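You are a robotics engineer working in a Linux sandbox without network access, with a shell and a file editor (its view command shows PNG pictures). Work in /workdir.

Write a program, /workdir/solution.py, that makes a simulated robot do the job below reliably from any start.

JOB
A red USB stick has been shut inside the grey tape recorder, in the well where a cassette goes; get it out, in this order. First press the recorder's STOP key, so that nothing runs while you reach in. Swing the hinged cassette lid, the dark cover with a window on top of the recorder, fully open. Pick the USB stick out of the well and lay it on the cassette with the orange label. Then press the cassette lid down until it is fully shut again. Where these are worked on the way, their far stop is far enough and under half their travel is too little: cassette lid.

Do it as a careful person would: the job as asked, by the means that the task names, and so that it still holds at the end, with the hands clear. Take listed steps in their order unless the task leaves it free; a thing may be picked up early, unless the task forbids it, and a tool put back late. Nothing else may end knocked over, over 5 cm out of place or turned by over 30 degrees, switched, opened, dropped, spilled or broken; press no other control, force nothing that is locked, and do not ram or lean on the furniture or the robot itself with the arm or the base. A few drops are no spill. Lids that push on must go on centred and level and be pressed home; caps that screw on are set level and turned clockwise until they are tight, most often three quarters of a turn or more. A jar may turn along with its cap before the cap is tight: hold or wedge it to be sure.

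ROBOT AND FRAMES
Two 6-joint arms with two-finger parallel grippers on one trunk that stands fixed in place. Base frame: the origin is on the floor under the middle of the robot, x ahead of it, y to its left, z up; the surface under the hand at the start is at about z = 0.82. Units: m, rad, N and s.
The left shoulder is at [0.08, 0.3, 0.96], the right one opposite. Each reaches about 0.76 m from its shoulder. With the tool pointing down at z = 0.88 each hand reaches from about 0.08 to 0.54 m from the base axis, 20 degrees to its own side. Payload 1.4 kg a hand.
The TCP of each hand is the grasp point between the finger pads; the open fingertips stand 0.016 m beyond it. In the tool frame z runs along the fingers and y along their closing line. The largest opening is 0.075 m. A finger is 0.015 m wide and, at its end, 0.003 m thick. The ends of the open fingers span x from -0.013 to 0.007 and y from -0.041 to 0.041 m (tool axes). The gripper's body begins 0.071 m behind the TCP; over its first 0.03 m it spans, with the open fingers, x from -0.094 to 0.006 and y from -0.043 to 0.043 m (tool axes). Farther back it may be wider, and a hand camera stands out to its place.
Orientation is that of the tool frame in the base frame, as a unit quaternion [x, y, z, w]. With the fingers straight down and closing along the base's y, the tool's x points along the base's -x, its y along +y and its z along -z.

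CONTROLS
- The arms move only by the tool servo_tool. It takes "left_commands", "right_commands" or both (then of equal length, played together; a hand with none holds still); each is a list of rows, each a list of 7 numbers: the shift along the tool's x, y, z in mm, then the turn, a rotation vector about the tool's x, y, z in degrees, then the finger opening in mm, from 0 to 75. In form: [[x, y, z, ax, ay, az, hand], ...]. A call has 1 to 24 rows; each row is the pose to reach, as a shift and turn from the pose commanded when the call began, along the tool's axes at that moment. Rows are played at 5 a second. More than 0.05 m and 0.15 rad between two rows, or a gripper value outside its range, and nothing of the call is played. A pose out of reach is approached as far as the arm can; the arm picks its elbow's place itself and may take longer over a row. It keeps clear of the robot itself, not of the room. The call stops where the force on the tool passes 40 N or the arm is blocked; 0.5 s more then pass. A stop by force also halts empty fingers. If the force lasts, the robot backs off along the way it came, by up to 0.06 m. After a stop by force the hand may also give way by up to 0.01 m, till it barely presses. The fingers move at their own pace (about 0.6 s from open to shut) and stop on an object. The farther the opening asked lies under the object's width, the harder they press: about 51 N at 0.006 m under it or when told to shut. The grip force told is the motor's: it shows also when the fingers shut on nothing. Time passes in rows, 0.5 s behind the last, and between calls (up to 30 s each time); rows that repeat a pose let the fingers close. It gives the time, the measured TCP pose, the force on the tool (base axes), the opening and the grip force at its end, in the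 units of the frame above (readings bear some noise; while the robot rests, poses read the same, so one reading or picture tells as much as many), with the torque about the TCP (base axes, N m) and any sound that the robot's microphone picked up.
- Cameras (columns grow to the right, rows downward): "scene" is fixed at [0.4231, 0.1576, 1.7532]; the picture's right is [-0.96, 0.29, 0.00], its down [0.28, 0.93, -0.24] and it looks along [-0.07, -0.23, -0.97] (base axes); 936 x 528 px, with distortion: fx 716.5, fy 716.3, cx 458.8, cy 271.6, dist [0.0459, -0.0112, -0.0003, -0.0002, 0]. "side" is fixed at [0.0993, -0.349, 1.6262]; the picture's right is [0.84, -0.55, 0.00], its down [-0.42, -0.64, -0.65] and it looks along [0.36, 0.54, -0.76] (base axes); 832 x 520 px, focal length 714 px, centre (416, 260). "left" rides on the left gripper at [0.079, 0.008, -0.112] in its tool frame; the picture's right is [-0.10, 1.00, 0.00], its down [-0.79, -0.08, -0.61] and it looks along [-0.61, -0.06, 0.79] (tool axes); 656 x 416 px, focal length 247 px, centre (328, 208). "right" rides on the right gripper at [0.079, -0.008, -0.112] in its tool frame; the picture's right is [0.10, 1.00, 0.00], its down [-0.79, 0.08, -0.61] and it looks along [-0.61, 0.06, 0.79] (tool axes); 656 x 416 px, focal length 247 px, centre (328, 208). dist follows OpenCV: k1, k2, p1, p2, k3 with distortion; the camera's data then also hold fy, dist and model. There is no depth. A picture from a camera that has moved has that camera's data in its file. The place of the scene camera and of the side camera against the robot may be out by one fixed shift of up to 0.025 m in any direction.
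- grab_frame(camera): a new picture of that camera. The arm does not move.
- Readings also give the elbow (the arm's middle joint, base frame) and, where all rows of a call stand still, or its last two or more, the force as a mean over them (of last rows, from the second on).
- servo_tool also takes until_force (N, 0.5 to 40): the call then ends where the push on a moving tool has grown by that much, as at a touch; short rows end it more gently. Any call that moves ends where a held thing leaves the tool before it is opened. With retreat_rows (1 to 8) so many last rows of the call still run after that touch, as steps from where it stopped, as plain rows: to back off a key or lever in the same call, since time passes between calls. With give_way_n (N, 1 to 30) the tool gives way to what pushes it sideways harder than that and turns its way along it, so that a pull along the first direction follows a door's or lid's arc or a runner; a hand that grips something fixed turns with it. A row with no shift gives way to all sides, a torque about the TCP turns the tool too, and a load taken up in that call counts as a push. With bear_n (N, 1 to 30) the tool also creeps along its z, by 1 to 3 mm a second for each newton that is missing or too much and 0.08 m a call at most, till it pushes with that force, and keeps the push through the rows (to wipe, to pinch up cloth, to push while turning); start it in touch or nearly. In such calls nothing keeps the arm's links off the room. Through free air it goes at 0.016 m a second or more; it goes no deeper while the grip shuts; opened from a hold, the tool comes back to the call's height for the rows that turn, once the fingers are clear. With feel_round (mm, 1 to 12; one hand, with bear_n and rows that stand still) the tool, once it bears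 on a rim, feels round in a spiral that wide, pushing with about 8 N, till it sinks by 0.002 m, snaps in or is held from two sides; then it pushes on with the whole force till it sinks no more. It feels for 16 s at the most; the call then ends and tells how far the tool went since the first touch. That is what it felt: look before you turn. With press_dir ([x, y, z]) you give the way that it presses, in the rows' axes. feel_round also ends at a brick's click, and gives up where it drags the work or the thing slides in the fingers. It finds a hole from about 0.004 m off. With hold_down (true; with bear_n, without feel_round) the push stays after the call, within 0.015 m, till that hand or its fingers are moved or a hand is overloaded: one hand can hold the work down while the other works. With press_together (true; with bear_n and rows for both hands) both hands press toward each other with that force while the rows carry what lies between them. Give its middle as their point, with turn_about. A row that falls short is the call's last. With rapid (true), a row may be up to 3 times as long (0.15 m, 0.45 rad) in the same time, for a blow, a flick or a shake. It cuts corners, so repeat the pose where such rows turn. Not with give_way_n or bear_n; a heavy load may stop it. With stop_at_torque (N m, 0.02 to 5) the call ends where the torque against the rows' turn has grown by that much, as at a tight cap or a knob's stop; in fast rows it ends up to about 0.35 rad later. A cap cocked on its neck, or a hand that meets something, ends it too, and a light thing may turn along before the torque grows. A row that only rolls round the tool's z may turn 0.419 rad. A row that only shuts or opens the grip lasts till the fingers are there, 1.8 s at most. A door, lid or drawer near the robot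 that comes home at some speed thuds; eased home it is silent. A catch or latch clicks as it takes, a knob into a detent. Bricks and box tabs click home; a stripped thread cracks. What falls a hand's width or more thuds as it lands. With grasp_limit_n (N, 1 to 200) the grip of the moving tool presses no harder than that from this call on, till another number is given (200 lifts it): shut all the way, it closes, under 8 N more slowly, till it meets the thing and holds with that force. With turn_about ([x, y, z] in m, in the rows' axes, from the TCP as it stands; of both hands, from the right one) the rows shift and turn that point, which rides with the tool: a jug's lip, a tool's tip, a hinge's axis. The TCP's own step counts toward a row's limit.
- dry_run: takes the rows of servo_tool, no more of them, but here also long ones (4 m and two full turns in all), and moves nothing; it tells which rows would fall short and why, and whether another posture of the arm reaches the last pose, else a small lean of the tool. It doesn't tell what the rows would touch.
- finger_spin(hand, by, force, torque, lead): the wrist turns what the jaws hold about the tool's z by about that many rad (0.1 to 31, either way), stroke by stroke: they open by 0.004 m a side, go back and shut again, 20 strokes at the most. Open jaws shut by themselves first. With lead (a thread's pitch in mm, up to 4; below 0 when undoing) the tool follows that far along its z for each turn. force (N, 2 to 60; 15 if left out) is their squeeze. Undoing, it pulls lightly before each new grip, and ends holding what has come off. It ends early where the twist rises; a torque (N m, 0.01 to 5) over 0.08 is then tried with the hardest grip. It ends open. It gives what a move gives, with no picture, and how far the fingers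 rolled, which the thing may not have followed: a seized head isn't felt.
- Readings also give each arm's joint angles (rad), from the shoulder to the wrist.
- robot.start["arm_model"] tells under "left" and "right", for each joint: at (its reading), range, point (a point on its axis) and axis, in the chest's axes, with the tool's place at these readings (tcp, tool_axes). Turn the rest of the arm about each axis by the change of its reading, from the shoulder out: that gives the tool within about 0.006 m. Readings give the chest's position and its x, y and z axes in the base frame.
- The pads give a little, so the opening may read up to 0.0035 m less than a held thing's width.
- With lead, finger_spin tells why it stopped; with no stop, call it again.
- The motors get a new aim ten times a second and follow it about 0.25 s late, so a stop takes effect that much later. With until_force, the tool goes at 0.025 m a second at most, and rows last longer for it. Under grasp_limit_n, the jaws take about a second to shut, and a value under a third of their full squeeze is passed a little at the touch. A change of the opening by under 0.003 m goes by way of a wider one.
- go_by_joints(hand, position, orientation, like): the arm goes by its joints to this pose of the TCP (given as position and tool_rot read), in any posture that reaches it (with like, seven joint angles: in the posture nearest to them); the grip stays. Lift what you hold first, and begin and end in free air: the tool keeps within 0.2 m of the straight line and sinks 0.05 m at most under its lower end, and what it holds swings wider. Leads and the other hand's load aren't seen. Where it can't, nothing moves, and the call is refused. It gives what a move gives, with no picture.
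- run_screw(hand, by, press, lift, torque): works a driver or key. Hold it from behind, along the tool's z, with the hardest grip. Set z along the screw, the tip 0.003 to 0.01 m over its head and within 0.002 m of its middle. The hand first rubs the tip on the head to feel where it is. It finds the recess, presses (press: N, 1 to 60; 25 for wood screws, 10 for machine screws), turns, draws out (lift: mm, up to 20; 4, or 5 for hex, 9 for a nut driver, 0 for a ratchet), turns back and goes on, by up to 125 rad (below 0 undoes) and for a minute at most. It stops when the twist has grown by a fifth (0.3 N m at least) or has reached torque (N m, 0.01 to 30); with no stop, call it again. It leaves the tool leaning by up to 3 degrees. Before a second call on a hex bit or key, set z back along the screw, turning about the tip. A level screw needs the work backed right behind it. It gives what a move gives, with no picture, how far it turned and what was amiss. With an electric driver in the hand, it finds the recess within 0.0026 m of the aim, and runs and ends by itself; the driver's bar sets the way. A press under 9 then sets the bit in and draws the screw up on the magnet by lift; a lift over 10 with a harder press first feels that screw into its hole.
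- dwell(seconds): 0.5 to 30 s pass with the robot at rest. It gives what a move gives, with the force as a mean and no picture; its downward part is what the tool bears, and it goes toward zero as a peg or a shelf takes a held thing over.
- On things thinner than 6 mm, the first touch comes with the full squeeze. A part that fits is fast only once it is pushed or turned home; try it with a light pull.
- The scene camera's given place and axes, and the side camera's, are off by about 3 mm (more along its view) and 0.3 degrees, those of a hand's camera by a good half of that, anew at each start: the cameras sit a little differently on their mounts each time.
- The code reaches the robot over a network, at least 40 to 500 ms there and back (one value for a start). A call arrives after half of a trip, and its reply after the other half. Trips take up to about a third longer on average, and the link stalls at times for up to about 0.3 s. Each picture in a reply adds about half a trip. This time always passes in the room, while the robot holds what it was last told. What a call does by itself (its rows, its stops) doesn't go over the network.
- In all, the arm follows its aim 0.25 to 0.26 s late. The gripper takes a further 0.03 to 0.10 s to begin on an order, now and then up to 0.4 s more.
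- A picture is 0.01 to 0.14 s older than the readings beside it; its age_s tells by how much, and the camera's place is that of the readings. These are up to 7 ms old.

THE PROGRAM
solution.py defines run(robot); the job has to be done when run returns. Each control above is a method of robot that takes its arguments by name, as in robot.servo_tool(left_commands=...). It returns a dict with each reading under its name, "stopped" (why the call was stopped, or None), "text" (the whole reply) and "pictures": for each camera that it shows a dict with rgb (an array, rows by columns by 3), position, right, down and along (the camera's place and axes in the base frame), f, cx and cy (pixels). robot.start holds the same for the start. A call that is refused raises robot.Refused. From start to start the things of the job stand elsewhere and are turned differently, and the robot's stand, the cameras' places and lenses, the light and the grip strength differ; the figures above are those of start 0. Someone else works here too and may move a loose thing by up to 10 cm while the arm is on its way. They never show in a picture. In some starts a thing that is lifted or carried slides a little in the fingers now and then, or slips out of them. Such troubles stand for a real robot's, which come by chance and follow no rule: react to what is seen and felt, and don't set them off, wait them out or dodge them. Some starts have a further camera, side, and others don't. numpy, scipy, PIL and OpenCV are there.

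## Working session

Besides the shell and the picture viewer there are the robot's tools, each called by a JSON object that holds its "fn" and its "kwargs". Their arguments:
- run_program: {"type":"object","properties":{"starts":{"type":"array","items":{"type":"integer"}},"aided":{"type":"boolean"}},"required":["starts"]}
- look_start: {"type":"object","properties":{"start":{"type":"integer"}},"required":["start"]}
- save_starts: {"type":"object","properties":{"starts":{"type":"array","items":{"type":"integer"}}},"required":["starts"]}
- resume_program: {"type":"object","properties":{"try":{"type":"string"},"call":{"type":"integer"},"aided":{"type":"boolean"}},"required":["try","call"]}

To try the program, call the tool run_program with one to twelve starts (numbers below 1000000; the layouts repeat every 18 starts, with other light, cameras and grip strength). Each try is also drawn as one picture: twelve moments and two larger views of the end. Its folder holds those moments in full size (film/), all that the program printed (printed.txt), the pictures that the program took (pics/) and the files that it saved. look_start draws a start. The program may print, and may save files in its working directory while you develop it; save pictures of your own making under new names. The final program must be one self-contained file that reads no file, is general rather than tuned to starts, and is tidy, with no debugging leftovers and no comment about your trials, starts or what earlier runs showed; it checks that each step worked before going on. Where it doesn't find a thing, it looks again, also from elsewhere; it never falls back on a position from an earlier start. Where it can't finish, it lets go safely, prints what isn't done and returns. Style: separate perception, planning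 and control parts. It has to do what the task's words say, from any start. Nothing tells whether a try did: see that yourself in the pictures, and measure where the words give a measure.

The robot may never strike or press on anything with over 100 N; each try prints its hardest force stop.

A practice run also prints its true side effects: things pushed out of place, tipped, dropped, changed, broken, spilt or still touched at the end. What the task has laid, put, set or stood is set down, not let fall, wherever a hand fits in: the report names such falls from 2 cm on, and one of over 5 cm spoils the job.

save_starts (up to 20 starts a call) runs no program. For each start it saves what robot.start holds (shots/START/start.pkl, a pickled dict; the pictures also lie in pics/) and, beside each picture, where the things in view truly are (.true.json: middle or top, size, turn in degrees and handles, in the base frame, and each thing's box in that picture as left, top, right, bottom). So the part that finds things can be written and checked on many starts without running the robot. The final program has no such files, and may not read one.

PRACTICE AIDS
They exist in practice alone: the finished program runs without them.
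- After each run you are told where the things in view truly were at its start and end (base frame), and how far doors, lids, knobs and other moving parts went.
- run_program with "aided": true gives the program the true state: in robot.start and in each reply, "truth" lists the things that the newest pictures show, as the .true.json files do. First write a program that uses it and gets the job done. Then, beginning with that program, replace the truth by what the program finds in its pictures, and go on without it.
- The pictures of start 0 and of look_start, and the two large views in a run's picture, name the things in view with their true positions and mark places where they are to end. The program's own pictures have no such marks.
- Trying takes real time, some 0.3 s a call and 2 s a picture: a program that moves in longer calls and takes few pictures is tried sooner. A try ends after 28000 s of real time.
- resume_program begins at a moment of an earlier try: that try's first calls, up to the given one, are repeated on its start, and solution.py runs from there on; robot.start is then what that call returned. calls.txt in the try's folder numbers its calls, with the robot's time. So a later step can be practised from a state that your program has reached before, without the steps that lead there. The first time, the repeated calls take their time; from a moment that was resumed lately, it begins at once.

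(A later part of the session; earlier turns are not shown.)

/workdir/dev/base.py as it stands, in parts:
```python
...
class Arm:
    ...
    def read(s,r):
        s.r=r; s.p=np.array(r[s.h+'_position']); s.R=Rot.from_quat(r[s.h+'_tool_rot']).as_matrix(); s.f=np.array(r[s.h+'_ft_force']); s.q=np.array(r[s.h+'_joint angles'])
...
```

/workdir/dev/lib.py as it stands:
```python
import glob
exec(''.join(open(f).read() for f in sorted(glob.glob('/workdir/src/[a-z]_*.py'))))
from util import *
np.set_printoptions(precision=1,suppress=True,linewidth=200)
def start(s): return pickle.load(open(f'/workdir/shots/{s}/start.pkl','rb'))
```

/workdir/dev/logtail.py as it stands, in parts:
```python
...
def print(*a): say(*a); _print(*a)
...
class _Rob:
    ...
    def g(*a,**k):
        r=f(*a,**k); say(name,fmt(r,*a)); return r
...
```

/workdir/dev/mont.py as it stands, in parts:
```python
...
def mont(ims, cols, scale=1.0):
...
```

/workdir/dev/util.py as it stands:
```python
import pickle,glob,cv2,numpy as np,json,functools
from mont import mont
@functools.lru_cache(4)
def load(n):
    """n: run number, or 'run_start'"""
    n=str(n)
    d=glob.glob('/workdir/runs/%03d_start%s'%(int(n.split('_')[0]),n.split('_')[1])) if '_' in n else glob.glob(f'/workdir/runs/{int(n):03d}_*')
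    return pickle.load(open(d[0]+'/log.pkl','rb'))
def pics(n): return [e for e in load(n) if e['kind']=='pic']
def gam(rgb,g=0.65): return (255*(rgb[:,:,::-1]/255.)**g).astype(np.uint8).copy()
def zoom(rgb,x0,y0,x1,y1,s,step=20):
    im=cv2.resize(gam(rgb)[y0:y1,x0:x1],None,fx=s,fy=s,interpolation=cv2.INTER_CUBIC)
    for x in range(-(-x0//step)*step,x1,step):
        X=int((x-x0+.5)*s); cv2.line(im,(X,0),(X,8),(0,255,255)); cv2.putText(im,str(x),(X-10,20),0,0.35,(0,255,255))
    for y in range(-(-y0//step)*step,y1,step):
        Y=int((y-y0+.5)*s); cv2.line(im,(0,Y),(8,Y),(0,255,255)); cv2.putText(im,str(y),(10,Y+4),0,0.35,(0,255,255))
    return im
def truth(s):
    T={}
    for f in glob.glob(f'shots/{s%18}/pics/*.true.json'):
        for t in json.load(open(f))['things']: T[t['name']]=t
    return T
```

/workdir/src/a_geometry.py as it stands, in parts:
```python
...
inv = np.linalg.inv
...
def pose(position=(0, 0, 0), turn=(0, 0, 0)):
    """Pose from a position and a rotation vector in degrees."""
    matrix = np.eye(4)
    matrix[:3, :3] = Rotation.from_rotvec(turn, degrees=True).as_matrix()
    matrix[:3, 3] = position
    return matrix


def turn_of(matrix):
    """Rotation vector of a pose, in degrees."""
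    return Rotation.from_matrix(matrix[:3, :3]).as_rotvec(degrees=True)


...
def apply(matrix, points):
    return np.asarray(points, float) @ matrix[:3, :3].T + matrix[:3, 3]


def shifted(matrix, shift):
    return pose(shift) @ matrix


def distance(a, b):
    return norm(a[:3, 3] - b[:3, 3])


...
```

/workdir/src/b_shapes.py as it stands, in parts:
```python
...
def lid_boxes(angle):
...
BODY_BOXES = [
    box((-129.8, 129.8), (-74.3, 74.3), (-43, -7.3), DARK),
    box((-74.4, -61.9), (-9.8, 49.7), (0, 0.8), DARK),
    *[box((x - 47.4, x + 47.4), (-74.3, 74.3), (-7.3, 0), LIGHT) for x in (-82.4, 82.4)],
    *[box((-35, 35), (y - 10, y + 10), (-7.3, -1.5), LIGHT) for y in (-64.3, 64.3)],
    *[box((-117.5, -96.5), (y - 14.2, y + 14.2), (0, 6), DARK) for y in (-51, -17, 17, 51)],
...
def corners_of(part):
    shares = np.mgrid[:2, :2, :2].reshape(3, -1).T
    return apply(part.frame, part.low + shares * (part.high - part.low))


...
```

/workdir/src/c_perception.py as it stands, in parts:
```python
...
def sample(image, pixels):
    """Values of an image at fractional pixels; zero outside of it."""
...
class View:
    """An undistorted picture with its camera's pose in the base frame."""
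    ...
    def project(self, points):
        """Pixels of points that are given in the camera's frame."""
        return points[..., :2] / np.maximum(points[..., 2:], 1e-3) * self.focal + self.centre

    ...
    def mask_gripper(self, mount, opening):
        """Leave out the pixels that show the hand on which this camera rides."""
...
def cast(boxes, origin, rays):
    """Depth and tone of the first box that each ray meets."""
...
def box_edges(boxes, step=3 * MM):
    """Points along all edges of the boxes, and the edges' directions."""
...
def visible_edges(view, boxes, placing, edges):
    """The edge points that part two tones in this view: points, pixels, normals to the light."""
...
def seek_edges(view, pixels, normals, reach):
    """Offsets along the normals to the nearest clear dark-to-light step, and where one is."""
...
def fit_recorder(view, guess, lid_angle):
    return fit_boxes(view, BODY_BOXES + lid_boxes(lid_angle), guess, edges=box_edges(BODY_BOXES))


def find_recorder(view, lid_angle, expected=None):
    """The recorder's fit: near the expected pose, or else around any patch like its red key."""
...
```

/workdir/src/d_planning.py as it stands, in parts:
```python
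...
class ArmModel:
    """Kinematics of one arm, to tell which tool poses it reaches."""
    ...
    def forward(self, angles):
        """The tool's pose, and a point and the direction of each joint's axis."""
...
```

```bash
cd /workdir/dev && cat > t21.py <<'E'
from lib import *
import sys
for run in sys.argv[1:]:
    s=int(run.split('_')[1]); st=start(s%18); arm=ArmModel(st,'left')
    L=load(run); n=-1; gm=None
    mount=[e['mount'] for e in L if e['kind']=='pic' and e['cam']=='left'][-1]
    print('==',run)
    for e in L:
        if e['kind']=='go':
            if e['hand']=='left': q=np.array(e['r']['left_joint angles'])
            continue
        n+=1
        if e['cam']!='left' or 'tape recorder' not in e['truth'] or 'cassette lid' not in e['truth']: continue
        v=View(e['c'])
        if gm is None: gm=inv(e['reading'])@v.pose
        reading=v.pose@inv(gm); moved=distance(reading,e['reading'])
        v.pose=reading@mount; v.mask_gripper(mount,e['opening'])
        t=e['truth']['tape recorder']; R=pose((*t['centre'][:2],.865),(0,0,t['yaw']+90)); ang=e['truth']['cassette lid']['now']
        if distance(R,reading)>0.16: continue
        fits=[fit_recorder(v,shifted(R,(dx,dy,0)),ang) for dx in(-.02,-.01,0,.01,.02) for dy in(-.01,0,.01)]
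        f=max(fits,key=lambda f:f.share*f.count); f=fit_recorder(v,f.pose,ang)
        true=R@inv(f.pose)@reading
        tool,pts,ax=arm.forward(q)
        J=np.c_[np.cross(ax,tool[:3,3]-pts),ax].T
        err=np.r_[(true-reading)[:3,3],np.radians(turn_of(true@inv(reading)))]
        dq=np.degrees(np.linalg.lstsq(np.r_[J*np.array([1000]*3+[100]*3)[:,None],np.eye(7)*20],np.r_[err*np.array([1000]*3+[100]*3),np.zeros(7)],rcond=None)[0])[[0,1,3,4,5,6]]
        print('%2d %.2f %3d mv%.0f'%(n,f.share,f.count,moved*1000),'dp',err[:3]*1000,'dr',np.degrees(err[3:]),'dq',dq,'q',np.round(q[[0,1,3,4,5,6]],1))
E
(python3 t21.py 6_26 6_23 6_21 > o1.txt &  python3 t21.py 6_24 6_25 6_29 6_35 > o2.txt; wait); cat o1.txt o2.txt
```

```text
== 6_26
 2 0.85 286 mv0 dp [-1.2 -9.3  6.9] dr [-3.  -2.8  0.7] dq [ 0.6 -2.5  2.8 -3.3 -0.9  1.8] q [0.4 0.5 1.3 1.  1.7 0.4]
 3 0.31 174 mv1 dp [-22.3 -12.8  -4.6] dr [ 0.  -2.1  2. ] dq [ 3.1 -4.4  7.8 -3.4  2.4  4.5] q [0.4 0.5 1.3 1.  1.8 0.4]
 4 0.86 416 mv0 dp [-2.1 -8.   1.2] dr [-2.8 -4.   1.1] dq [ 0.6 -3.9  5.8 -5.6 -0.7  1.8] q [0.4 0.7 1.2 1.2 1.7 0.4]
 5 0.71 281 mv1 dp [-2.8 -9.4  4.9] dr [-3.1 -2.9  0.4] dq [ 0.6 -3.   4.  -3.9 -1.4  1.5] q [0.4 0.6 1.3 0.9 1.7 0.3]
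 6 0.70 353 mv1 dp [-1.  -9.3  5.9] dr [-2.7 -2.8  0.9] dq [ 0.7 -2.4  2.7 -3.1 -0.8  1.9] q [0.4 0.5 1.3 1.  1.8 0.4]
 7 0.73 363 mv0 dp [-5.  -8.3 10.3] dr [-3.3 -4.5  0.1] dq [ 0.9 -4.2  5.  -5.1 -0.4  1.6] q [0.4 0.4 1.7 0.5 1.8 0.3]
 8 0.84 396 mv0 dp [-2.7 -8.9  5. ] dr [-2.7 -4.5  0.8] dq [ 0.9 -4.1  5.6 -5.4 -0.2  2. ] q [0.4 0.6 1.2 1.1 1.8 0.4]
 9 0.53 128 mv0 dp [ 1.2 -5.8  2.7] dr [-2.8 -3.8  0.2] dq [ 0.2 -2.7  4.8 -5.5 -0.8  1.2] q [0.4 0.6 1.2 0.8 1.8 0.3]
10 0.85 411 mv0 dp [-3.  -8.9  5.8] dr [-2.8 -4.5  0.7] dq [ 0.9 -4.   5.3 -5.2 -0.2  1.9] q [0.4 0.5 1.3 1.  1.8 0.4]
11 0.85 408 mv0 dp [-3.  -9.   5.7] dr [-2.8 -4.5  0.7] dq [ 1.  -4.1  5.4 -5.3 -0.2  2. ] q [0.4 0.5 1.3 1.  1.8 0.4]
12 0.21 121 mv9 dp [-19.7  12.4   2.7] dr [-2.7 -0.3  0.2] dq [-1.5 -4.1  7.4  0.7 -2.5 -1.7] q [ 0.3  1.1  0.4  1.6  1.3 -1.2]
13 0.18 104 mv10 dp [11.   9.4 -4.2] dr [-2.8  1.1 -2.1] dq [-2.3  1.7 -2.2  0.3 -2.9 -4. ] q [ 0.3  1.1  0.4  1.6  1.3 -1.2]
16 0.67 363 mv5 dp [-24.1  -2.2  -4.6] dr [-0.5 -4.5 -0.2] dq [ 1.1 -9.2 17.8 -9.1  0.6 -0.2] q [ 0.3  0.9  0.8  1.3  1.1 -1.3]
17 0.47 250 mv5 dp [ -4.3 -11.6   1.9] dr [ 1.2 -0.  -1. ] dq [ 1.8  0.  -0.5  0.7  1.3  0.3] q [ 0.3  0.8  1.1  0.9  1.4 -1.3]
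18 0.46 244 mv5 dp [ -4.3 -11.6   1.7] dr [ 1.3  0.  -1.1] dq [ 1.8  0.1 -0.6  0.8  1.3  0.3] q [ 0.3  0.8  1.1  0.9  1.4 -1.3]
19 0.47 250 mv5 dp [ -4.4 -11.6   1.6] dr [ 1.3 -0.  -1. ] dq [ 1.8  0.  -0.5  0.7  1.3  0.3] q [ 0.3  0.8  1.1  0.9  1.4 -1.3]
20 0.47 250 mv5 dp [ -4.3 -11.6   1.7] dr [ 1.2 -0.  -1. ] dq [ 1.8  0.  -0.5  0.7  1.3  0.3] q [ 0.3  0.8  1.1  0.9  1.4 -1.3]
21 0.48 251 mv5 dp [ -4.4 -11.6   1.7] dr [ 1.2 -0.  -1. ] dq [ 1.8  0.  -0.4  0.6  1.3  0.3] q [ 0.3  0.8  1.1  0.9  1.4 -1.3]
22 0.47 250 mv5 dp [ -4.5 -11.7   1.5] dr [ 1.1 -0.1 -1. ] dq [ 1.8 -0.  -0.3  0.5  1.2  0.3] q [ 0.3  0.8  1.1  0.9  1.4 -1.3]
23 0.47 247 mv5 dp [ -4.5 -11.7   1.6] dr [ 1.2 -0.  -1. ] dq [ 1.8 -0.  -0.4  0.6  1.3  0.3] q [ 0.3  0.8  1.1  0.9  1.4 -1.3]
== 6_23
 2 0.83 313 mv0 dp [ 1.6 -3.6  1.9] dr [-0.4 -0.6  3.5] dq [ 0.5  0.3 -0.9  0.4  1.3  3.6] q [0.5 0.5 1.2 1.  1.8 0.4]
 3 0.83 406 mv1 dp [ 0.9 -3.8  0.8] dr [ 0.9 -1.8  3.6] dq [ 0.8 -0.4  0.5 -0.7  2.2  4. ] q [0.5 0.7 1.  1.2 1.7 0.5]
 4 0.72 288 mv0 dp [-1.1 -5.6  0.6] dr [-0.3 -0.3  3.2] dq [ 0.8  0.2 -0.4  0.3  1.2  3.7] q [0.5 0.7 1.2 0.9 1.7 0.4]
 5 0.68 330 mv1 dp [ 1.4 -4.6  1.9] dr [ 0.2 -0.4  3.8] dq [ 0.7  0.8 -1.6  1.   1.8  3.9] q [0.5 0.6 1.2 1.  1.7 0.4]
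 6 0.45 226 mv1 dp [-3.7  3.4  5.6] dr [-3.1  0.2  1.5] dq [-1.  -2.1  1.8 -0.5 -1.9  2. ] q [0.5 0.5 1.6 0.5 1.8 0.4]
 7 0.78 368 mv2 dp [-0.8 -4.8  1. ] dr [ 0.2 -2.5  3.7] dq [ 1.2 -1.   1.7 -1.6  2.8  4.1] q [0.5 0.6 1.1 1.1 1.8 0.4]
 8 0.64 154 mv1 dp [ 0.5 -1.5  3.1] dr [-2.3  0.8  2.4] dq [-0.4  0.2 -1.1  1.  -0.9  2.9] q [0.5 0.7 1.1 0.8 1.8 0.3]
 9 0.82 396 mv0 dp [-0.9 -4.4  1.4] dr [-0.  -2.4  3.7] dq [ 1.1 -1.   1.5 -1.5  2.7  4. ] q [0.5 0.6 1.2 1.  1.8 0.4]
10 0.64 155 mv0 dp [-0.1 -2.9  3.1] dr [-2.   0.7  2.5] dq [-0.1  0.3 -1.2  1.2 -0.4  3.1] q [0.5 0.7 1.1 0.8 1.8 0.3]
11 0.81 407 mv1 dp [-1.  -4.5  1.3] dr [ 0.1 -2.3  3.7] dq [ 1.2 -0.9  1.5 -1.4  2.7  4.1] q [0.5 0.6 1.2 1.  1.8 0.4]
12 0.80 403 mv1 dp [-1.  -4.4  1.6] dr [-0.  -2.3  3.7] dq [ 1.1 -0.9  1.4 -1.3  2.6  4. ] q [0.5 0.6 1.2 1.  1.8 0.4]
13 0.58 312 mv2 dp [-4.5  0.9  1.3] dr [ 2.1 -0.8  3.2] dq [ 0.9 -2.   3.  -1.9  2.8  3.5] q [ 0.3  0.9  0.8  1.2  1.1 -1.3]
14 0.64 309 mv2 dp [-4.1 -0.1 -3. ] dr [1.7 1.  3. ] dq [ 0.7 -0.2  0.8 -0.3  2.   3.4] q [ 0.3  1.   0.7  1.2  1.1 -1.2]
15 0.54 279 mv1 dp [-3.7 -1.1 -2.2] dr [0.7 1.  3.2] dq [ 0.5 -0.1  0.5 -0.2  1.5  3.3] q [ 0.4  0.9  1.   0.9  1.3 -0.6]
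16 0.53 278 mv2 dp [-3.6 -1.6 -1.6] dr [-0.2  0.8  3.3] dq [ 0.4 -0.4  1.  -0.7  1.   3.5] q [ 0.4  0.8  1.   0.9  1.3 -0.6]
19 0.80 402 mv0 dp [-2.3 -6.6  1.5] dr [-0.  -2.2  3.4] dq [ 1.4 -1.   1.5 -1.4  2.5  4. ] q [0.5 0.6 1.2 1.  1.8 0.4]
20 0.84 351 mv0 dp [ 1.2 -3.4  1.1] dr [-0.2 -0.4  3.6] dq [ 0.5  0.4 -0.8  0.4  1.4  3.7] q [0.5 0.6 1.2 1.  1.7 0.4]
21 0.84 354 mv1 dp [ 1.3 -4.2  1.7] dr [-0.1 -0.4  3.7] dq [ 0.6  0.6 -1.2  0.7  1.6  3.8] q [0.5 0.5 1.2 1.  1.7 0.4]
== 6_21
 2 0.83 265 mv0 dp [ 2.1 -0.4  0.7] dr [ 0.5 -0.3  2.1] dq [ 0.3  0.5 -0.8  0.5  1.4  1.9] q [0.4 0.3 1.5 0.9 1.8 0.4]
 3 0.85 363 mv0 dp [ 2.2 -0.9  1. ] dr [ 0.9 -0.2  2.5] dq [ 0.5  0.7 -1.2  0.9  1.8  2.3] q [0.5 0.3 1.6 0.9 1.7 0.4]
 4 0.85 418 mv1 dp [1.3 0.  0.8] dr [ 1.6 -1.5  2.2] dq [ 0.7 -0.3  0.2 -0.3  2.4  2.5] q [0.5 0.4 1.6 1.  1.6 0.4]
 5 0.73 301 mv0 dp [-0.2 -2.1  0.1] dr [ 0.6 -0.1  2. ] dq [ 0.6  0.3 -0.5  0.6  1.4  2.2] q [0.4 0.4 1.7 0.7 1.7 0.4]
 6 0.68 343 mv1 dp [ 2.3 -1.3  1.1] dr [ 1.1 -0.1  2.5] dq [ 0.6  0.9 -1.5  1.1  2.   2.4] q [0.5 0.3 1.6 0.9 1.7 0.4]
 7 0.71 370 mv1 dp [-1.3  0.2  1.7] dr [-0.1 -1.7  2.5] dq [ 0.8 -1.   1.4 -1.2  2.3  2.3] q [0.5 0.2 2.  0.4 1.8 0.4]
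 8 0.84 411 mv0 dp [ 0.2 -0.9  0.8] dr [ 1.  -1.9  2.4] dq [ 0.9 -0.7  1.  -1.   2.7  2.5] q [0.5 0.3 1.5 0.9 1.7 0.4]
 9 0.83 408 mv0 dp [ 0.2 -0.9  0.9] dr [ 1.  -1.9  2.4] dq [ 1.  -0.7  0.9 -1.   2.7  2.5] q [0.5 0.3 1.5 0.9 1.7 0.4]
10 0.68 335 mv1 dp [-0.3 -0.4 -2.2] dr [2.5 0.6 1.3] dq [ 0.8  0.9 -1.2  0.8  2.2  2. ] q [ 0.3  0.7  1.1  1.2  1.2 -1.3]
14 0.84 445 mv0 dp [-0.6 -3.1  0.7] dr [ 1.  -2.1  2.1] dq [ 1.3 -0.6  0.9 -1.   2.6  2.6] q [0.5 0.3 1.5 1.  1.8 0.4]
15 0.83 322 mv0 dp [ 2.5 -1.3  0.6] dr [ 1.  -0.2  2.5] dq [ 0.5  0.8 -1.3  0.9  1.9  2.4] q [0.4 0.3 1.5 0.9 1.7 0.4]
== 6_24
 2 0.82 410 mv0 dp [ 3.8  8.3 -7.9] dr [ 2.3  4.4 -0.1] dq [-1.3  4.  -5.1  4.9 -0.7 -1.3] q [0.5 0.6 1.2 1.  1.8 0.5]
 3 0.79 406 mv0 dp [ 2.3 10.2 -4.9] dr [2.6 3.5 0.1] dq [-1.1  3.  -4.1  4.5  0.1 -1.1] q [0.6 0.6 1.2 1.1 1.7 0.6]
 4 0.54 247 mv1 dp [-2.5  7.8 -5.4] dr [ 1.4 -1.8 -0.7] dq [ 0.  -1.6  4.  -3.   1.6 -1.4] q [0.5 0.6 1.3 0.8 1.8 0.5]
 5 0.69 381 mv0 dp [ 3.6  8.5 -9.3] dr [2.7 4.7 0.1] dq [-1.2  4.  -5.1  5.2 -0.6 -1.1] q [0.5 0.5 1.3 0.9 1.8 0.5]
 6 0.36 195 mv1 dp [-1.8 11.  -7.5] dr [-0.4 -1.8 -3. ] dq [-1.4 -2.2  5.6 -5.6 -1.9 -3.7] q [0.6 0.4 1.7 0.4 1.9 0.5]
 7 0.80 427 mv0 dp [ 1.2  8.8 -9.7] dr [2.7 2.8 0. ] dq [-0.7  2.4 -2.2  2.9  0.5 -1.1] q [0.5 0.5 1.2 1.  1.8 0.5]
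 8 0.78 419 mv0 dp [ 1.1  8.8 -9.5] dr [2.7 2.7 0. ] dq [-0.7  2.3 -2.1  2.8  0.6 -1. ] q [0.5 0.5 1.2 1.  1.8 0.5]
 9 0.49 258 mv1 dp [1.3 8.5 1.1] dr [0.6 1.2 0.9] dq [-0.9  0.4 -1.3  1.8  0.2  0.1] q [ 0.4  0.8  1.   1.   1.1 -1.2]
== 6_25
 2 0.89 486 mv0 dp [ 3.6  5.4 -4.2] dr [ 3.7  3.5 -4.5] dq [-0.7  3.4 -4.2  3.9 -0.6 -5.3] q [0.6 0.3 1.5 0.9 1.8 0.5]
 3 0.80 353 mv1 dp [ 3.4  5.9 -4.8] dr [ 4.3  3.5 -4.1] dq [-0.7  3.5 -4.5  4.3 -0.4 -5. ] q [0.6 0.3 1.5 0.9 1.8 0.6]
 4 0.84 408 mv1 dp [ 2.4  6.8 -3.2] dr [ 3.4  2.2 -4.4] dq [-0.4  2.7 -3.5  3.5  0.4 -4.9] q [0.6 0.5 1.5 1.  1.7 0.7]
 5 0.40 209 mv1 dp [-19.8   4.2  -5.6] dr [ 3.8  1.7 -4.4] dq [ 1.6 -1.2  2.3  1.7  1.  -3.5] q [0.6 0.4 1.6 0.7 1.8 0.6]
 6 0.76 379 mv1 dp [ 1.2  5.6 -5.6] dr [ 4.3  1.7 -4.1] dq [-0.   2.2 -2.2  2.4  0.7 -4.9] q [0.6 0.3 1.5 0.9 1.8 0.6]
 7 0.36 176 mv1 dp [-1.7 -6.2 -2.9] dr [8.2 4.6 0.4] dq [ 2.4  5.5 -8.9 10.6  4.4 -0.2] q [0.6 0.3 1.9 0.4 2.  0.6]
 8 0.83 419 mv1 dp [ 1.1  5.4 -5.8] dr [ 4.4  1.6 -4.1] dq [ 0.1  2.3 -2.3  2.4  1.  -4.7] q [0.6 0.3 1.5 0.9 1.8 0.6]
 9 0.83 422 mv1 dp [ 1.2  5.6 -5.7] dr [ 4.4  1.6 -4.1] dq [ 0.   2.2 -2.3  2.4  0.9 -4.8] q [0.6 0.3 1.5 0.9 1.8 0.6]
10 0.60 278 mv3 dp [ 1.1  0.8 -0.9] dr [ 2.2 -0.1 -4.4] dq [ 0.4  1.3 -2.3  2.8  0.9 -4.4] q [ 0.4  0.7  1.2  1.   1.2 -1.1]
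== 6_29
 2 0.86 465 mv0 dp [ 1.5  3.9 -5.9] dr [ 2.   5.  -0.3] dq [-0.5  4.2 -5.3  5.5 -0.1 -0.9] q [0.3 0.3 1.5 0.9 1.7 0.3]
 3 0.84 411 mv1 dp [-0.4  5.2 -2.9] dr [ 1.9  4.  -0.3] dq [-0.5  3.1 -4.2  4.8  0.3 -0.8] q [0.3 0.4 1.5 0.9 1.6 0.4]
 4 0.40 176 mv0 dp [-8.2  3.  -0.6] dr [ 4.5 -1.   2.4] dq [ 1.9 -1.3  1.9  0.1  5.7  1.7] q [0.3 0.4 1.6 0.6 1.7 0.3]
 5 0.70 346 mv0 dp [ 1.5  4.  -7.6] dr [ 1.9  5.2 -0.3] dq [-0.6  4.2 -5.2  5.6 -0.2 -0.9] q [0.3 0.3 1.5 0.8 1.7 0.3]
 6 0.35 200 mv1 dp [-16.1   6.6  -0.1] dr [ 1.7 -0.5 -0.5] dq [ 0.5 -3.3  4.2 -0.7  1.3 -1.1] q [0.3 0.2 1.9 0.3 1.8 0.3]
 7 0.81 392 mv0 dp [-1.1  4.2 -7.6] dr [ 2.   3.4 -0.3] dq [-0.2  2.5 -2.6  3.3  0.5 -0.8] q [0.3 0.3 1.5 0.8 1.7 0.3]
 8 0.65 158 mv1 dp [  1.7   4.8 -10. ] dr [ 0.4  6.1 -1.8] dq [-1.4  3.9 -5.7  6.5 -2.9 -1.7] q [0.3 0.4 1.5 0.5 1.7 0.2]
 9 0.82 405 mv1 dp [-0.9  4.5 -8.2] dr [ 2.   3.4 -0.3] dq [-0.3  2.5 -2.4  3.2  0.5 -0.9] q [0.3 0.3 1.6 0.8 1.7 0.3]
10 0.64 155 mv0 dp [  1.6   6.7 -10. ] dr [-0.4  6.2 -2.5] dq [-2.   3.6 -5.3  6.2 -4.3 -2.1] q [0.3 0.4 1.5 0.5 1.7 0.2]
11 0.82 410 mv0 dp [-1.   4.3 -8.4] dr [ 2.   3.4 -0.3] dq [-0.2  2.5 -2.3  3.1  0.5 -0.9] q [0.3 0.3 1.6 0.8 1.7 0.3]
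12 0.63 156 mv1 dp [ 1.3  6.6 -9.5] dr [-0.4  6.1 -2.5] dq [-2.   3.5 -5.2  6.2 -4.2 -2.2] q [0.3 0.4 1.5 0.5 1.7 0.2]
13 0.83 423 mv1 dp [-1.   4.2 -7.9] dr [ 2.   3.4 -0.3] dq [-0.2  2.5 -2.4  3.2  0.5 -0.9] q [0.3 0.3 1.6 0.8 1.7 0.3]
14 0.83 427 mv1 dp [-1.   4.3 -8. ] dr [ 2.   3.4 -0.3] dq [-0.3  2.5 -2.4  3.1  0.4 -0.9] q [0.3 0.3 1.6 0.8 1.7 0.3]
15 0.60 285 mv2 dp [-1.5  0.5 -1.5] dr [ 1.5  2.8 -0.6] dq [ 0.3  2.4 -4.1  4.   0.9 -0.3] q [ 0.2  0.8  1.   1.2  1.2 -1.4]
18 0.82 395 mv1 dp [-1.8  1.5 -7.3] dr [ 1.9  3.3 -0.6] dq [ 0.2  2.4 -2.5  3.2  0.5 -0.8] q [0.3 0.3 1.5 0.8 1.6 0.3]
19 0.79 306 mv0 dp [ 1.1  3.6 -7.8] dr [ 1.9  5.2 -0.3] dq [-0.4  4.2 -5.2  5.6 -0.  -0.8] q [0.3 0.3 1.5 0.8 1.7 0.3]
== 6_35
 2 0.85 372 mv0 dp [ 1.5 -2.4  1.2] dr [0.5 0.6 0.9] dq [ 0.3  1.1 -1.9  1.5  0.6  1.1] q [0.4 0.4 1.4 1.  1.7 0.4]
 3 0.85 421 mv0 dp [-0.6 -3.7 -0.3] dr [ 0.7 -0.6  0.6] dq [ 0.8  0.  -0.  -0.2  1.   1.2] q [0.4 0.6 1.3 1.1 1.6 0.4]
 4 0.72 262 mv0 dp [-0.7 -3.4 -0.6] dr [0.2 0.8 0.5] dq [ 0.4  0.8 -1.2  1.1  0.2  0.9] q [0.4 0.6 1.4 0.8 1.7 0.4]
 5 0.69 340 mv0 dp [ 1.4 -2.5  0.5] dr [0.5 0.7 0.9] dq [ 0.4  1.2 -1.9  1.5  0.6  1.1] q [0.4 0.5 1.4 0.9 1.7 0.4]
 6 0.72 349 mv0 dp [-1.1 -1.2  1.7] dr [-0.2 -0.8  0.8] dq [ 0.4 -0.6  0.7 -0.6  0.8  0.9] q [0.4 0.4 1.8 0.4 1.8 0.4]
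 7 0.81 375 mv0 dp [-0.6 -1.9 -0.1] dr [ 0.5 -1.   0.9] dq [ 0.6 -0.5  0.8 -0.8  1.3  1.1] q [0.4 0.5 1.3 1.  1.7 0.4]
 8 0.83 387 mv0 dp [-0.7 -1.8 -0. ] dr [ 0.5 -1.1  0.9] dq [ 0.6 -0.5  0.9 -0.8  1.3  1.1] q [0.4 0.5 1.3 1.  1.7 0.4]
 9 0.68 321 mv2 dp [-1.3 -4.6 -3. ] dr [1.2 0.1 0.4] dq [ 0.9  0.4 -0.2 -0.2  1.2  1.2] q [ 0.3  1.   0.6  1.4  1.2 -1.3]
13 0.87 414 mv0 dp [-1.7 -4.4  0.3] dr [ 0.4 -0.9  0.5] dq [ 1.  -0.4  0.7 -0.7  1.2  1.1] q [0.4 0.4 1.4 0.9 1.7 0.4]
14 0.82 304 mv0 dp [ 1.6 -2.5 -0.1] dr [0.5 0.7 0.9] dq [ 0.3  1.2 -1.8  1.3  0.6  1. ] q [0.4 0.5 1.3 0.9 1.7 0.4]
```

```bash
cd /workdir/dev && cat > t22.py <<'E'
from lib import *
import sys
rng=np.random.default_rng(0)
run=sys.argv[1]; P=pics(run); mount=[e['mount'] for e in P if e['cam']=='left'][-1]
e=[e for e in P if e['cam']=='left'][0]; gm=inv(e['reading'])@View(e['c']).pose
for n in map(int,sys.argv[2:]):
    e=P[n]; v=View(e['c']); reading=v.pose@inv(gm)
    v.pose=reading@mount; v.mask_gripper(mount,e['opening'])
    t=e['truth']['tape recorder']; R=pose((*t['centre'][:2],.865),(0,0,t['yaw']+90)); ang=e['truth']['cassette lid']['now']
    piv=pose(reading[:3,3])
    fits=[fit_recorder(v,piv@pose(rng.normal(0,.01,3),rng.normal(0,3.5,3))@inv(piv)@R,ang) for _ in range(120)]
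    f=max(fits,key=lambda f:f.share*f.count); good=np.mean([g.count>0.9*f.count for g in fits]); f=fit_recorder(v,f.pose,ang)
    true=R@inv(f.pose)@reading
    print(n,'%.2f %d ok%.2f'%(f.share,f.count,good),'read',reading[:3,3]*1000,'dp',(true-reading)[:3,3]*1000,'dr',turn_of(true@inv(reading)))
E
time python3 t22.py 6_26 11 12 13 16 17 18 3; python3 t22.py 6_24 4 6 9
```

```text
11 0.85 410 ok0.02 read [472.9 141.2 948.3] dp [-3.  -9.   5.7] dr [-2.8 -4.6  0.7]
12 0.25 125 ok0.02 read [532.7 145.6 884. ] dp [  2.2 -12.7   6.9] dr [-2.3 -6.2 -1. ]
13 0.21 126 ok0.02 read [532.7 145.5 882.9] dp [ 8.5 -0.5 -6.1] dr [-4.7  1.1  0.8]
16 0.40 244 ok0.02 read [532.9 145.3 896. ] dp [-3.  16.7 22.9] dr [-6.3 -3.2 -0.8]
17 0.50 268 ok0.03 read [558.4 147.7 879.4] dp [ -4.7 -10.8   4.1] dr [ 0.  -1.5 -0.5]
18 0.58 319 ok0.03 read [558.6 147.7 879.5] dp [-5.4 -8.6  8.9] dr [-3.6 -4.4  0.7]
3 0.83 312 ok0.02 read [473.6 137.6 962.9] dp [ -1.6 -10.9   6.7] dr [-2.8 -2.9  0.6]
4 0.75 336 ok0.03 read [491.5  66.9 909.5] dp [  0.8   7.8 -10. ] dr [ 2.   4.7 -0.5]
6 0.49 265 ok0.03 read [479.5  71.3 917.6] dp [  0.9  17.3 -10.7] dr [ 0.1  4.7 -2.3]
9 0.56 292 ok0.03 read [538.4  77.8 912.4] dp [ -1.1   2.3 -10.4] dr [ 2.2  4.8 -0.9]
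real	1m5.959s
user	1m6.012s
sys	0m0.038s
```

```bash
cd /workdir/dev && cat > cem.py <<'E'
def surface_tones(view, boxes, guess, count=1500):
    placing = inv(view.pose) @ guess
    pixels = view.project(apply(placing, np.vstack([corners_of(part) for part in boxes])))
    size = np.array(view.grey.shape[::-1]) - 1
    low, high = np.clip([pixels.min(0), pixels.max(0)], 0, size)
    pixels = np.random.default_rng(0).uniform(low, high, (3 * count, 2))
    rays, eye = view.rays(pixels) @ placing[:3, :3], inv(placing)[:3, 3]
    depth, tones = cast(boxes, eye, rays)
    keep = np.flatnonzero(np.isfinite(depth))[:count]
    return eye + rays[keep] * depth[keep, None], tones[keep]

def likeness(view, points, tones, guesses):
    placings = (inv(view.pose) @ guesses).astype(np.float32)
    pixels = view.project(points.astype(np.float32) @ placings[:, :3, :3].transpose(0, 2, 1) + placings[:, None, :3, 3])
    shown = sample(view.free, pixels)
    weight = shown / (shown.sum(1, keepdims=True) + 1e-6)
    a, b = (x - (weight * x).sum(1, keepdims=True) for x in (np.sqrt(sample(view.grey, pixels)), tones))
    match = (weight * a * b).sum(1) / np.sqrt((weight * a * a).sum(1) * (weight * b * b).sum(1) + 1e-9)
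    return match * shown.mean(1) ** 0.25

def anneal(view, boxes, guess, pivot, spread=(0.012, 3.0), n=300, it=8):
    points, tones = surface_tones(view, boxes, guess)
    rng = np.random.default_rng(1)
    sp = np.repeat(spread, 3)
    mean, cov = np.zeros(6), np.diag(sp ** 2)
    for k in range(it):
        ch = rng.multivariate_normal(mean, cov, n)
        M = np.tile(np.eye(4), (n, 1, 1))
        M[:, :3, :3] = Rotation.from_rotvec(ch[:, 3:], degrees=True).as_matrix(); M[:, :3, 3] = ch[:, :3]
        G = pose(pivot) @ M @ pose(-pivot) @ guess
        sc = likeness(view, points, tones, G) - 0.002 * ((ch / sp) ** 2).sum(1)
        el = ch[np.argsort(-sc)[:n // 10]]
        cov = (el - mean).T @ (el - mean) / len(el); mean = el.mean(0)
    return G[sc.argmax()], sc.max()
E
cat > t23.py <<'E'
from lib import *
import sys,time
exec(open('cem.py').read())
ims=[]
for a in sys.argv[1:]:
    run,ii=a.split(':'); P=pics(run); mount=[e['mount'] for e in P if e['cam']=='left'][-1]
    e=[e for e in P if e['cam']=='left'][0]; gm=inv(e['reading'])@View(e['c']).pose
    for n in map(int,ii.split(',')):
        e=P[n]; v=View(e['c']); reading=v.pose@inv(gm)
        v.pose=reading@mount; v.mask_gripper(mount,e['opening'])
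        t=e['truth']['tape recorder']; R=pose((*t['centre'][:2],.865),(0,0,t['yaw']+90)); ang=e['truth']['cassette lid']['now']
        t0=time.time(); g,sc=anneal(v,BODY_BOXES+lid_boxes(ang),R,reading[:3,3]); t1=time.time()
        f=fit_recorder(v,g,ang); t2=time.time()
        tg=R@inv(g)@reading; true=R@inv(f.pose)@reading
        print(run,n,'%.2f %.2fs'%(sc,t1-t0),(tg-reading)[:3,3]*1000,turn_of(tg@inv(reading)),'| %.2f %d %.2fs'%(f.share,f.count,t2-t1),'dp',(true-reading)[:3,3]*1000,'dr',turn_of(true@inv(reading)))
        im=cv2.resize(gam(v.rgb),None,fx=2,fy=2)
        B=BODY_BOXES+lid_boxes(ang)
        pts,px,nr=visible_edges(v,B,inv(v.pose)@f.pose,box_edges(B)); off,fo=seek_edges(v,px,nr,2)
        for p,o,k in zip(px,off,fo): cv2.circle(im,tuple(np.round(p*2+.5).astype(int).tolist()),2,(0,255,0) if k and abs(o)<1 else (0,0,255),-1)
        ims.append(im[:600][::-1,::-1])
cv2.imwrite('m1.png',mont(ims[:4],2,0.65))
E
python3 t23.py 6_26:12,13,16 6_24:6,4,9 6_26:11,3,17 6_29:4,6,8 6_25:5,7 6_23:6,13
```

```text
6_26 12 0.49 0.22s [ 25.2 -23.   24.5] [-0.6 -3.9 -2.9] | 0.59 225 0.08s dp [ 22.2 -17.7  32.4] dr [-3.1 -8.6  0.2]
6_26 13 0.36 0.16s [ 45.5 -38.   36.5] [-1.8 -0.3 -7.4] | 0.21 76 0.07s dp [ 43.  -42.   38.7] dr [-1.3 -1.  -9.4]
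6_26 16 0.54 0.19s [-22.4  -0.3  -2. ] [ 0.8 -3.5 -0.5] | 0.67 363 0.09s dp [-24.1  -2.2  -4.6] dr [-0.5 -4.5 -0.2]
6_24 6 0.63 0.17s [-1.1 -2.1 -7.8] [3.1 5.  1.8] | 0.37 198 0.08s dp [  1.7  -3.2 -11.7] dr [7.  4.1 3.8]
6_24 4 0.50 0.15s [ 0.  -6.  -9.1] [6.2 1.6 1.7] | 0.34 151 0.07s dp [  2.   -3.3 -13.2] dr [6.9 3.8 1.9]
6_24 9 0.57 0.14s [-1.3  3.9 -9.1] [3.3 4.  0.3] | 0.56 291 0.08s dp [ -1.1   2.3 -10.4] dr [ 2.2  4.8 -0.9]
6_26 11 0.59 0.16s [ -4.2 -10.7   6.2] [-2.3 -4.9  1. ] | 0.85 409 0.08s dp [-3.  -9.   5.7] dr [-2.8 -4.6  0.7]
6_26 3 0.56 0.15s [-2.3 -8.3  7.7] [-4.2 -3.   0.3] | 0.84 314 0.08s dp [ -1.6 -10.9   6.7] dr [-2.9 -2.9  0.6]
6_26 17 0.57 0.17s [-6.  -7.  10.3] [-0.5 -3.8 -0.2] | 0.56 313 0.08s dp [-4.8 -9.3  8. ] dr [ 0.  -3.4  0.2]
6_29 4 0.53 0.18s [-1.2  4.2 -8.7] [-0.2  4.1 -1.9] | 0.75 311 0.07s dp [-1.3  2.5 -8.7] dr [ 1.4  5.3 -0.8]
6_29 6 0.59 0.16s [-1.3  5.3 -9.9] [ 1.3  4.3 -1.1] | 0.69 362 0.08s dp [ -0.3   5.1 -10.9] dr [ 1.8  3.6 -0.5]
6_29 8 0.78 0.13s [-1.2  1.4 -8.8] [ 1.9  4.  -0.7] | 0.59 143 0.06s dp [  1.9   3.3 -10.4] dr [ 1.1  6.  -1.3]
6_25 5 0.49 0.17s [ -0.6 -10.2  -2.6] [ 2.4  3.4 -5.4] | 0.43 190 0.08s dp [  0.6 -11.   -5.7] dr [ 3.5  3.6 -4.7]
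6_25 7 0.59 0.18s [-1.1 -6.4 -2.6] [8.1 4.4 0.2] | 0.36 174 0.08s dp [-0.4 -5.6 -4.2] dr [8.2 4.3 0.3]
6_23 6 0.60 0.16s [ -4.7 -14.8   7.9] [ 1.3 -0.   6.4] | 0.36 179 0.08s dp [ -4.7 -15.6   6.6] dr [2.4 0.3 7.5]
6_23 13 0.56 0.16s [-6.3 -2.1 -5.1] [ 3.   2.7 -0.1] | 0.57 306 0.08s dp [-4.5 -1.5 -3.1] dr [3.2 1.1 2.2]
```

View /workdir/dev/m1.png

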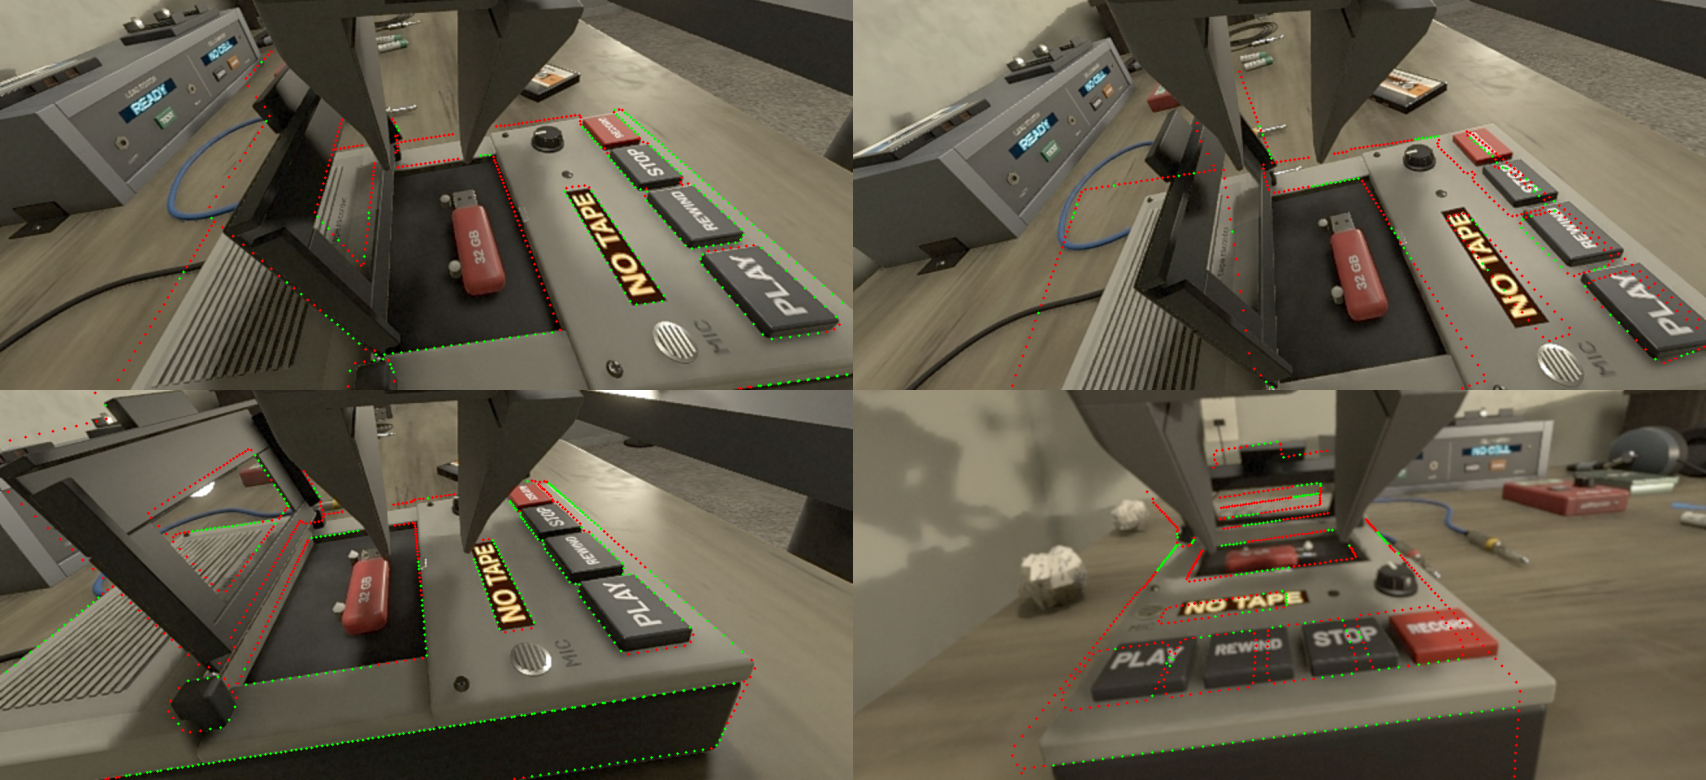

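```bash
cd /workdir/dev && cat > mkset.py <<'E'
# reference poses of the recorder in logged hand pictures
from lib import *
import sys
rng=np.random.default_rng(0); out=[]
for run in sys.argv[2:]:
    P=pics(run); mount=[e['mount'] for e in P if e['cam']=='left'][-1]; seen=set()
    for n,e in enumerate(P):
        if e['cam']!='left' or 'tape recorder' not in e['truth'] or 'cassette lid' not in e['truth']: continue
        t=e['truth']['tape recorder']; R=pose((*t['centre'][:2],.865),(0,0,t['yaw']+90)); ang=e['truth']['cassette lid']['now']
        if distance(R,e['reading'])>0.16 or (run=='6_26' and n>11): continue
        key=(round(ang/40),round(e['opening']*50))
        if key in seen or key==(3,3): continue
        seen.add(key)
        v=View(e['c']); v.pose=e['pose']@mount; v.mask_gripper(mount,e['opening'])
        fits=[fit_recorder(v,shifted(R,(0,dy,0)),ang) for dy in(-.01,-.005,0,.005,.01)]+[f for f in [find_recorder(v,ang)] if f]
        f=max(fits,key=lambda f:f.share*f.count); piv=pose(e['pose'][:3,3])
        for k in range(8):
            g=fit_recorder(v,piv@pose(rng.normal(0,.002,3),rng.normal(0,1,3))@inv(piv)@f.pose,ang)
            if g.share*g.count>f.share*f.count: f=g
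        print(run,n,key,'%.2f %d'%(f.share,f.count))
        out.append(dict(run=run,n=n,key=key,c=e['c'],mount=mount,opening=e['opening'],ang=ang,placing=inv(v.pose)@f.pose,share=f.share,count=f.count,R=R))
pickle.dump(out,open(sys.argv[1],'wb'))
E
(python3 mkset.py s1.pkl 6_19 6_20 6_21 6_22 6_23 6_24 >o1.txt & python3 mkset.py s2.pkl 6_25 6_26 6_29 6_31 6_34 6_35 > o2.txt; wait); sort -k3,4 -s o1.txt o2.txt | awk '{k=$3$4; if(k!=p) printf "\n%s ",k; p=k; printf "%s:%s=%s ",$1,$2,$5}'
cat > ov.py <<'E'
from lib import *
import sys
S=pickle.load(open('s1.pkl','rb'))+pickle.load(open('s2.pkl','rb')); ims=[]
for a in sys.argv[1:]:
    e=[e for e in S if '%s:%d'%(e['run'],e['n'])==a][0]
    v=View(e['c']); v.mask_gripper(e['mount'],e['opening']); B=BODY_BOXES+lid_boxes(e['ang'])
    f=fit_recorder(v,v.pose@e['placing'],e['ang']); print(a,f.share,f.count)
    im=cv2.resize(gam(v.rgb),None,fx=3,fy=3,interpolation=cv2.INTER_CUBIC)
    pts,px,nr=visible_edges(v,B,inv(v.pose)@f.pose,box_edges(B)); off,fo=seek_edges(v,px,nr,2)
    for p,o,k in zip(px,off,fo): cv2.circle(im,tuple(np.round(p*3+1).astype(int).tolist()),2,(0,255,0) if k and abs(o)<1 else (0,0,255),-1)
    ims.append(im[:800][::-1,::-1])
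cv2.imwrite('m1.png',mont(ims,1,0.8))
E
python3 ov.py 6_23:13 6_24:9
```

```text
(0,0) 6_19:3=0.84 6_20:4=0.85 6_21:4=0.85 6_22:3=0.86 6_23:3=0.83 6_24:3=0.80 6_25:4=0.84 6_26:4=0.87 6_29:3=0.84 6_31:3=0.88 6_34:3=0.79 6_35:3=0.85 
(0,3) 6_19:4=0.72 6_20:5=0.75 6_21:5=0.74 6_22:4=0.76 6_23:4=0.72 6_24:4=0.75 6_25:5=0.76 6_26:5=0.71 6_29:4=0.75 6_31:4=0.75 6_34:4=0.73 6_35:4=0.72 
(0,4) 6_19:2=0.85 6_20:2=0.86 6_21:2=0.83 6_22:2=0.88 6_23:2=0.84 6_24:2=0.83 6_25:2=0.90 6_26:2=0.86 6_29:2=0.87 6_31:2=0.88 6_34:2=0.83 6_35:2=0.85 
(1,3) 6_19:6=0.70 6_20:7=0.70 6_21:7=0.71 6_22:6=0.72 6_23:6=0.67 6_24:6=0.71 6_25:7=0.66 6_26:7=0.72 6_29:6=0.70 6_31:6=0.75 6_34:6=0.63 6_35:6=0.72 
(1,4) 6_19:5=0.67 6_20:6=0.70 6_21:6=0.69 6_22:5=0.70 6_23:5=0.69 6_24:5=0.69 6_25:6=0.70 6_26:6=0.70 6_29:5=0.70 6_31:5=0.78 6_34:5=0.67 6_35:5=0.78 
(3,0) 6_23:14=0.67 
(3,2) 6_19:13=0.65 6_20:14=0.64 6_21:10=0.68 6_22:9=0.64 6_23:13=0.53 6_24:9=0.62 6_25:10=0.66 6_29:15=0.66 6_35:9=0.73 
(3,4) 6_19:7=0.82 6_20:8=0.84 6_21:8=0.84 6_22:7=0.85 6_23:7=0.79 6_24:7=0.80 6_25:8=0.83 6_26:8=0.86 6_29:7=0.81 6_31:7=0.87 6_34:7=0.78 6_35:7=0.81 6_23:13 0.5780669144981413 311
6_24:9 0.5579150579150579 289
```

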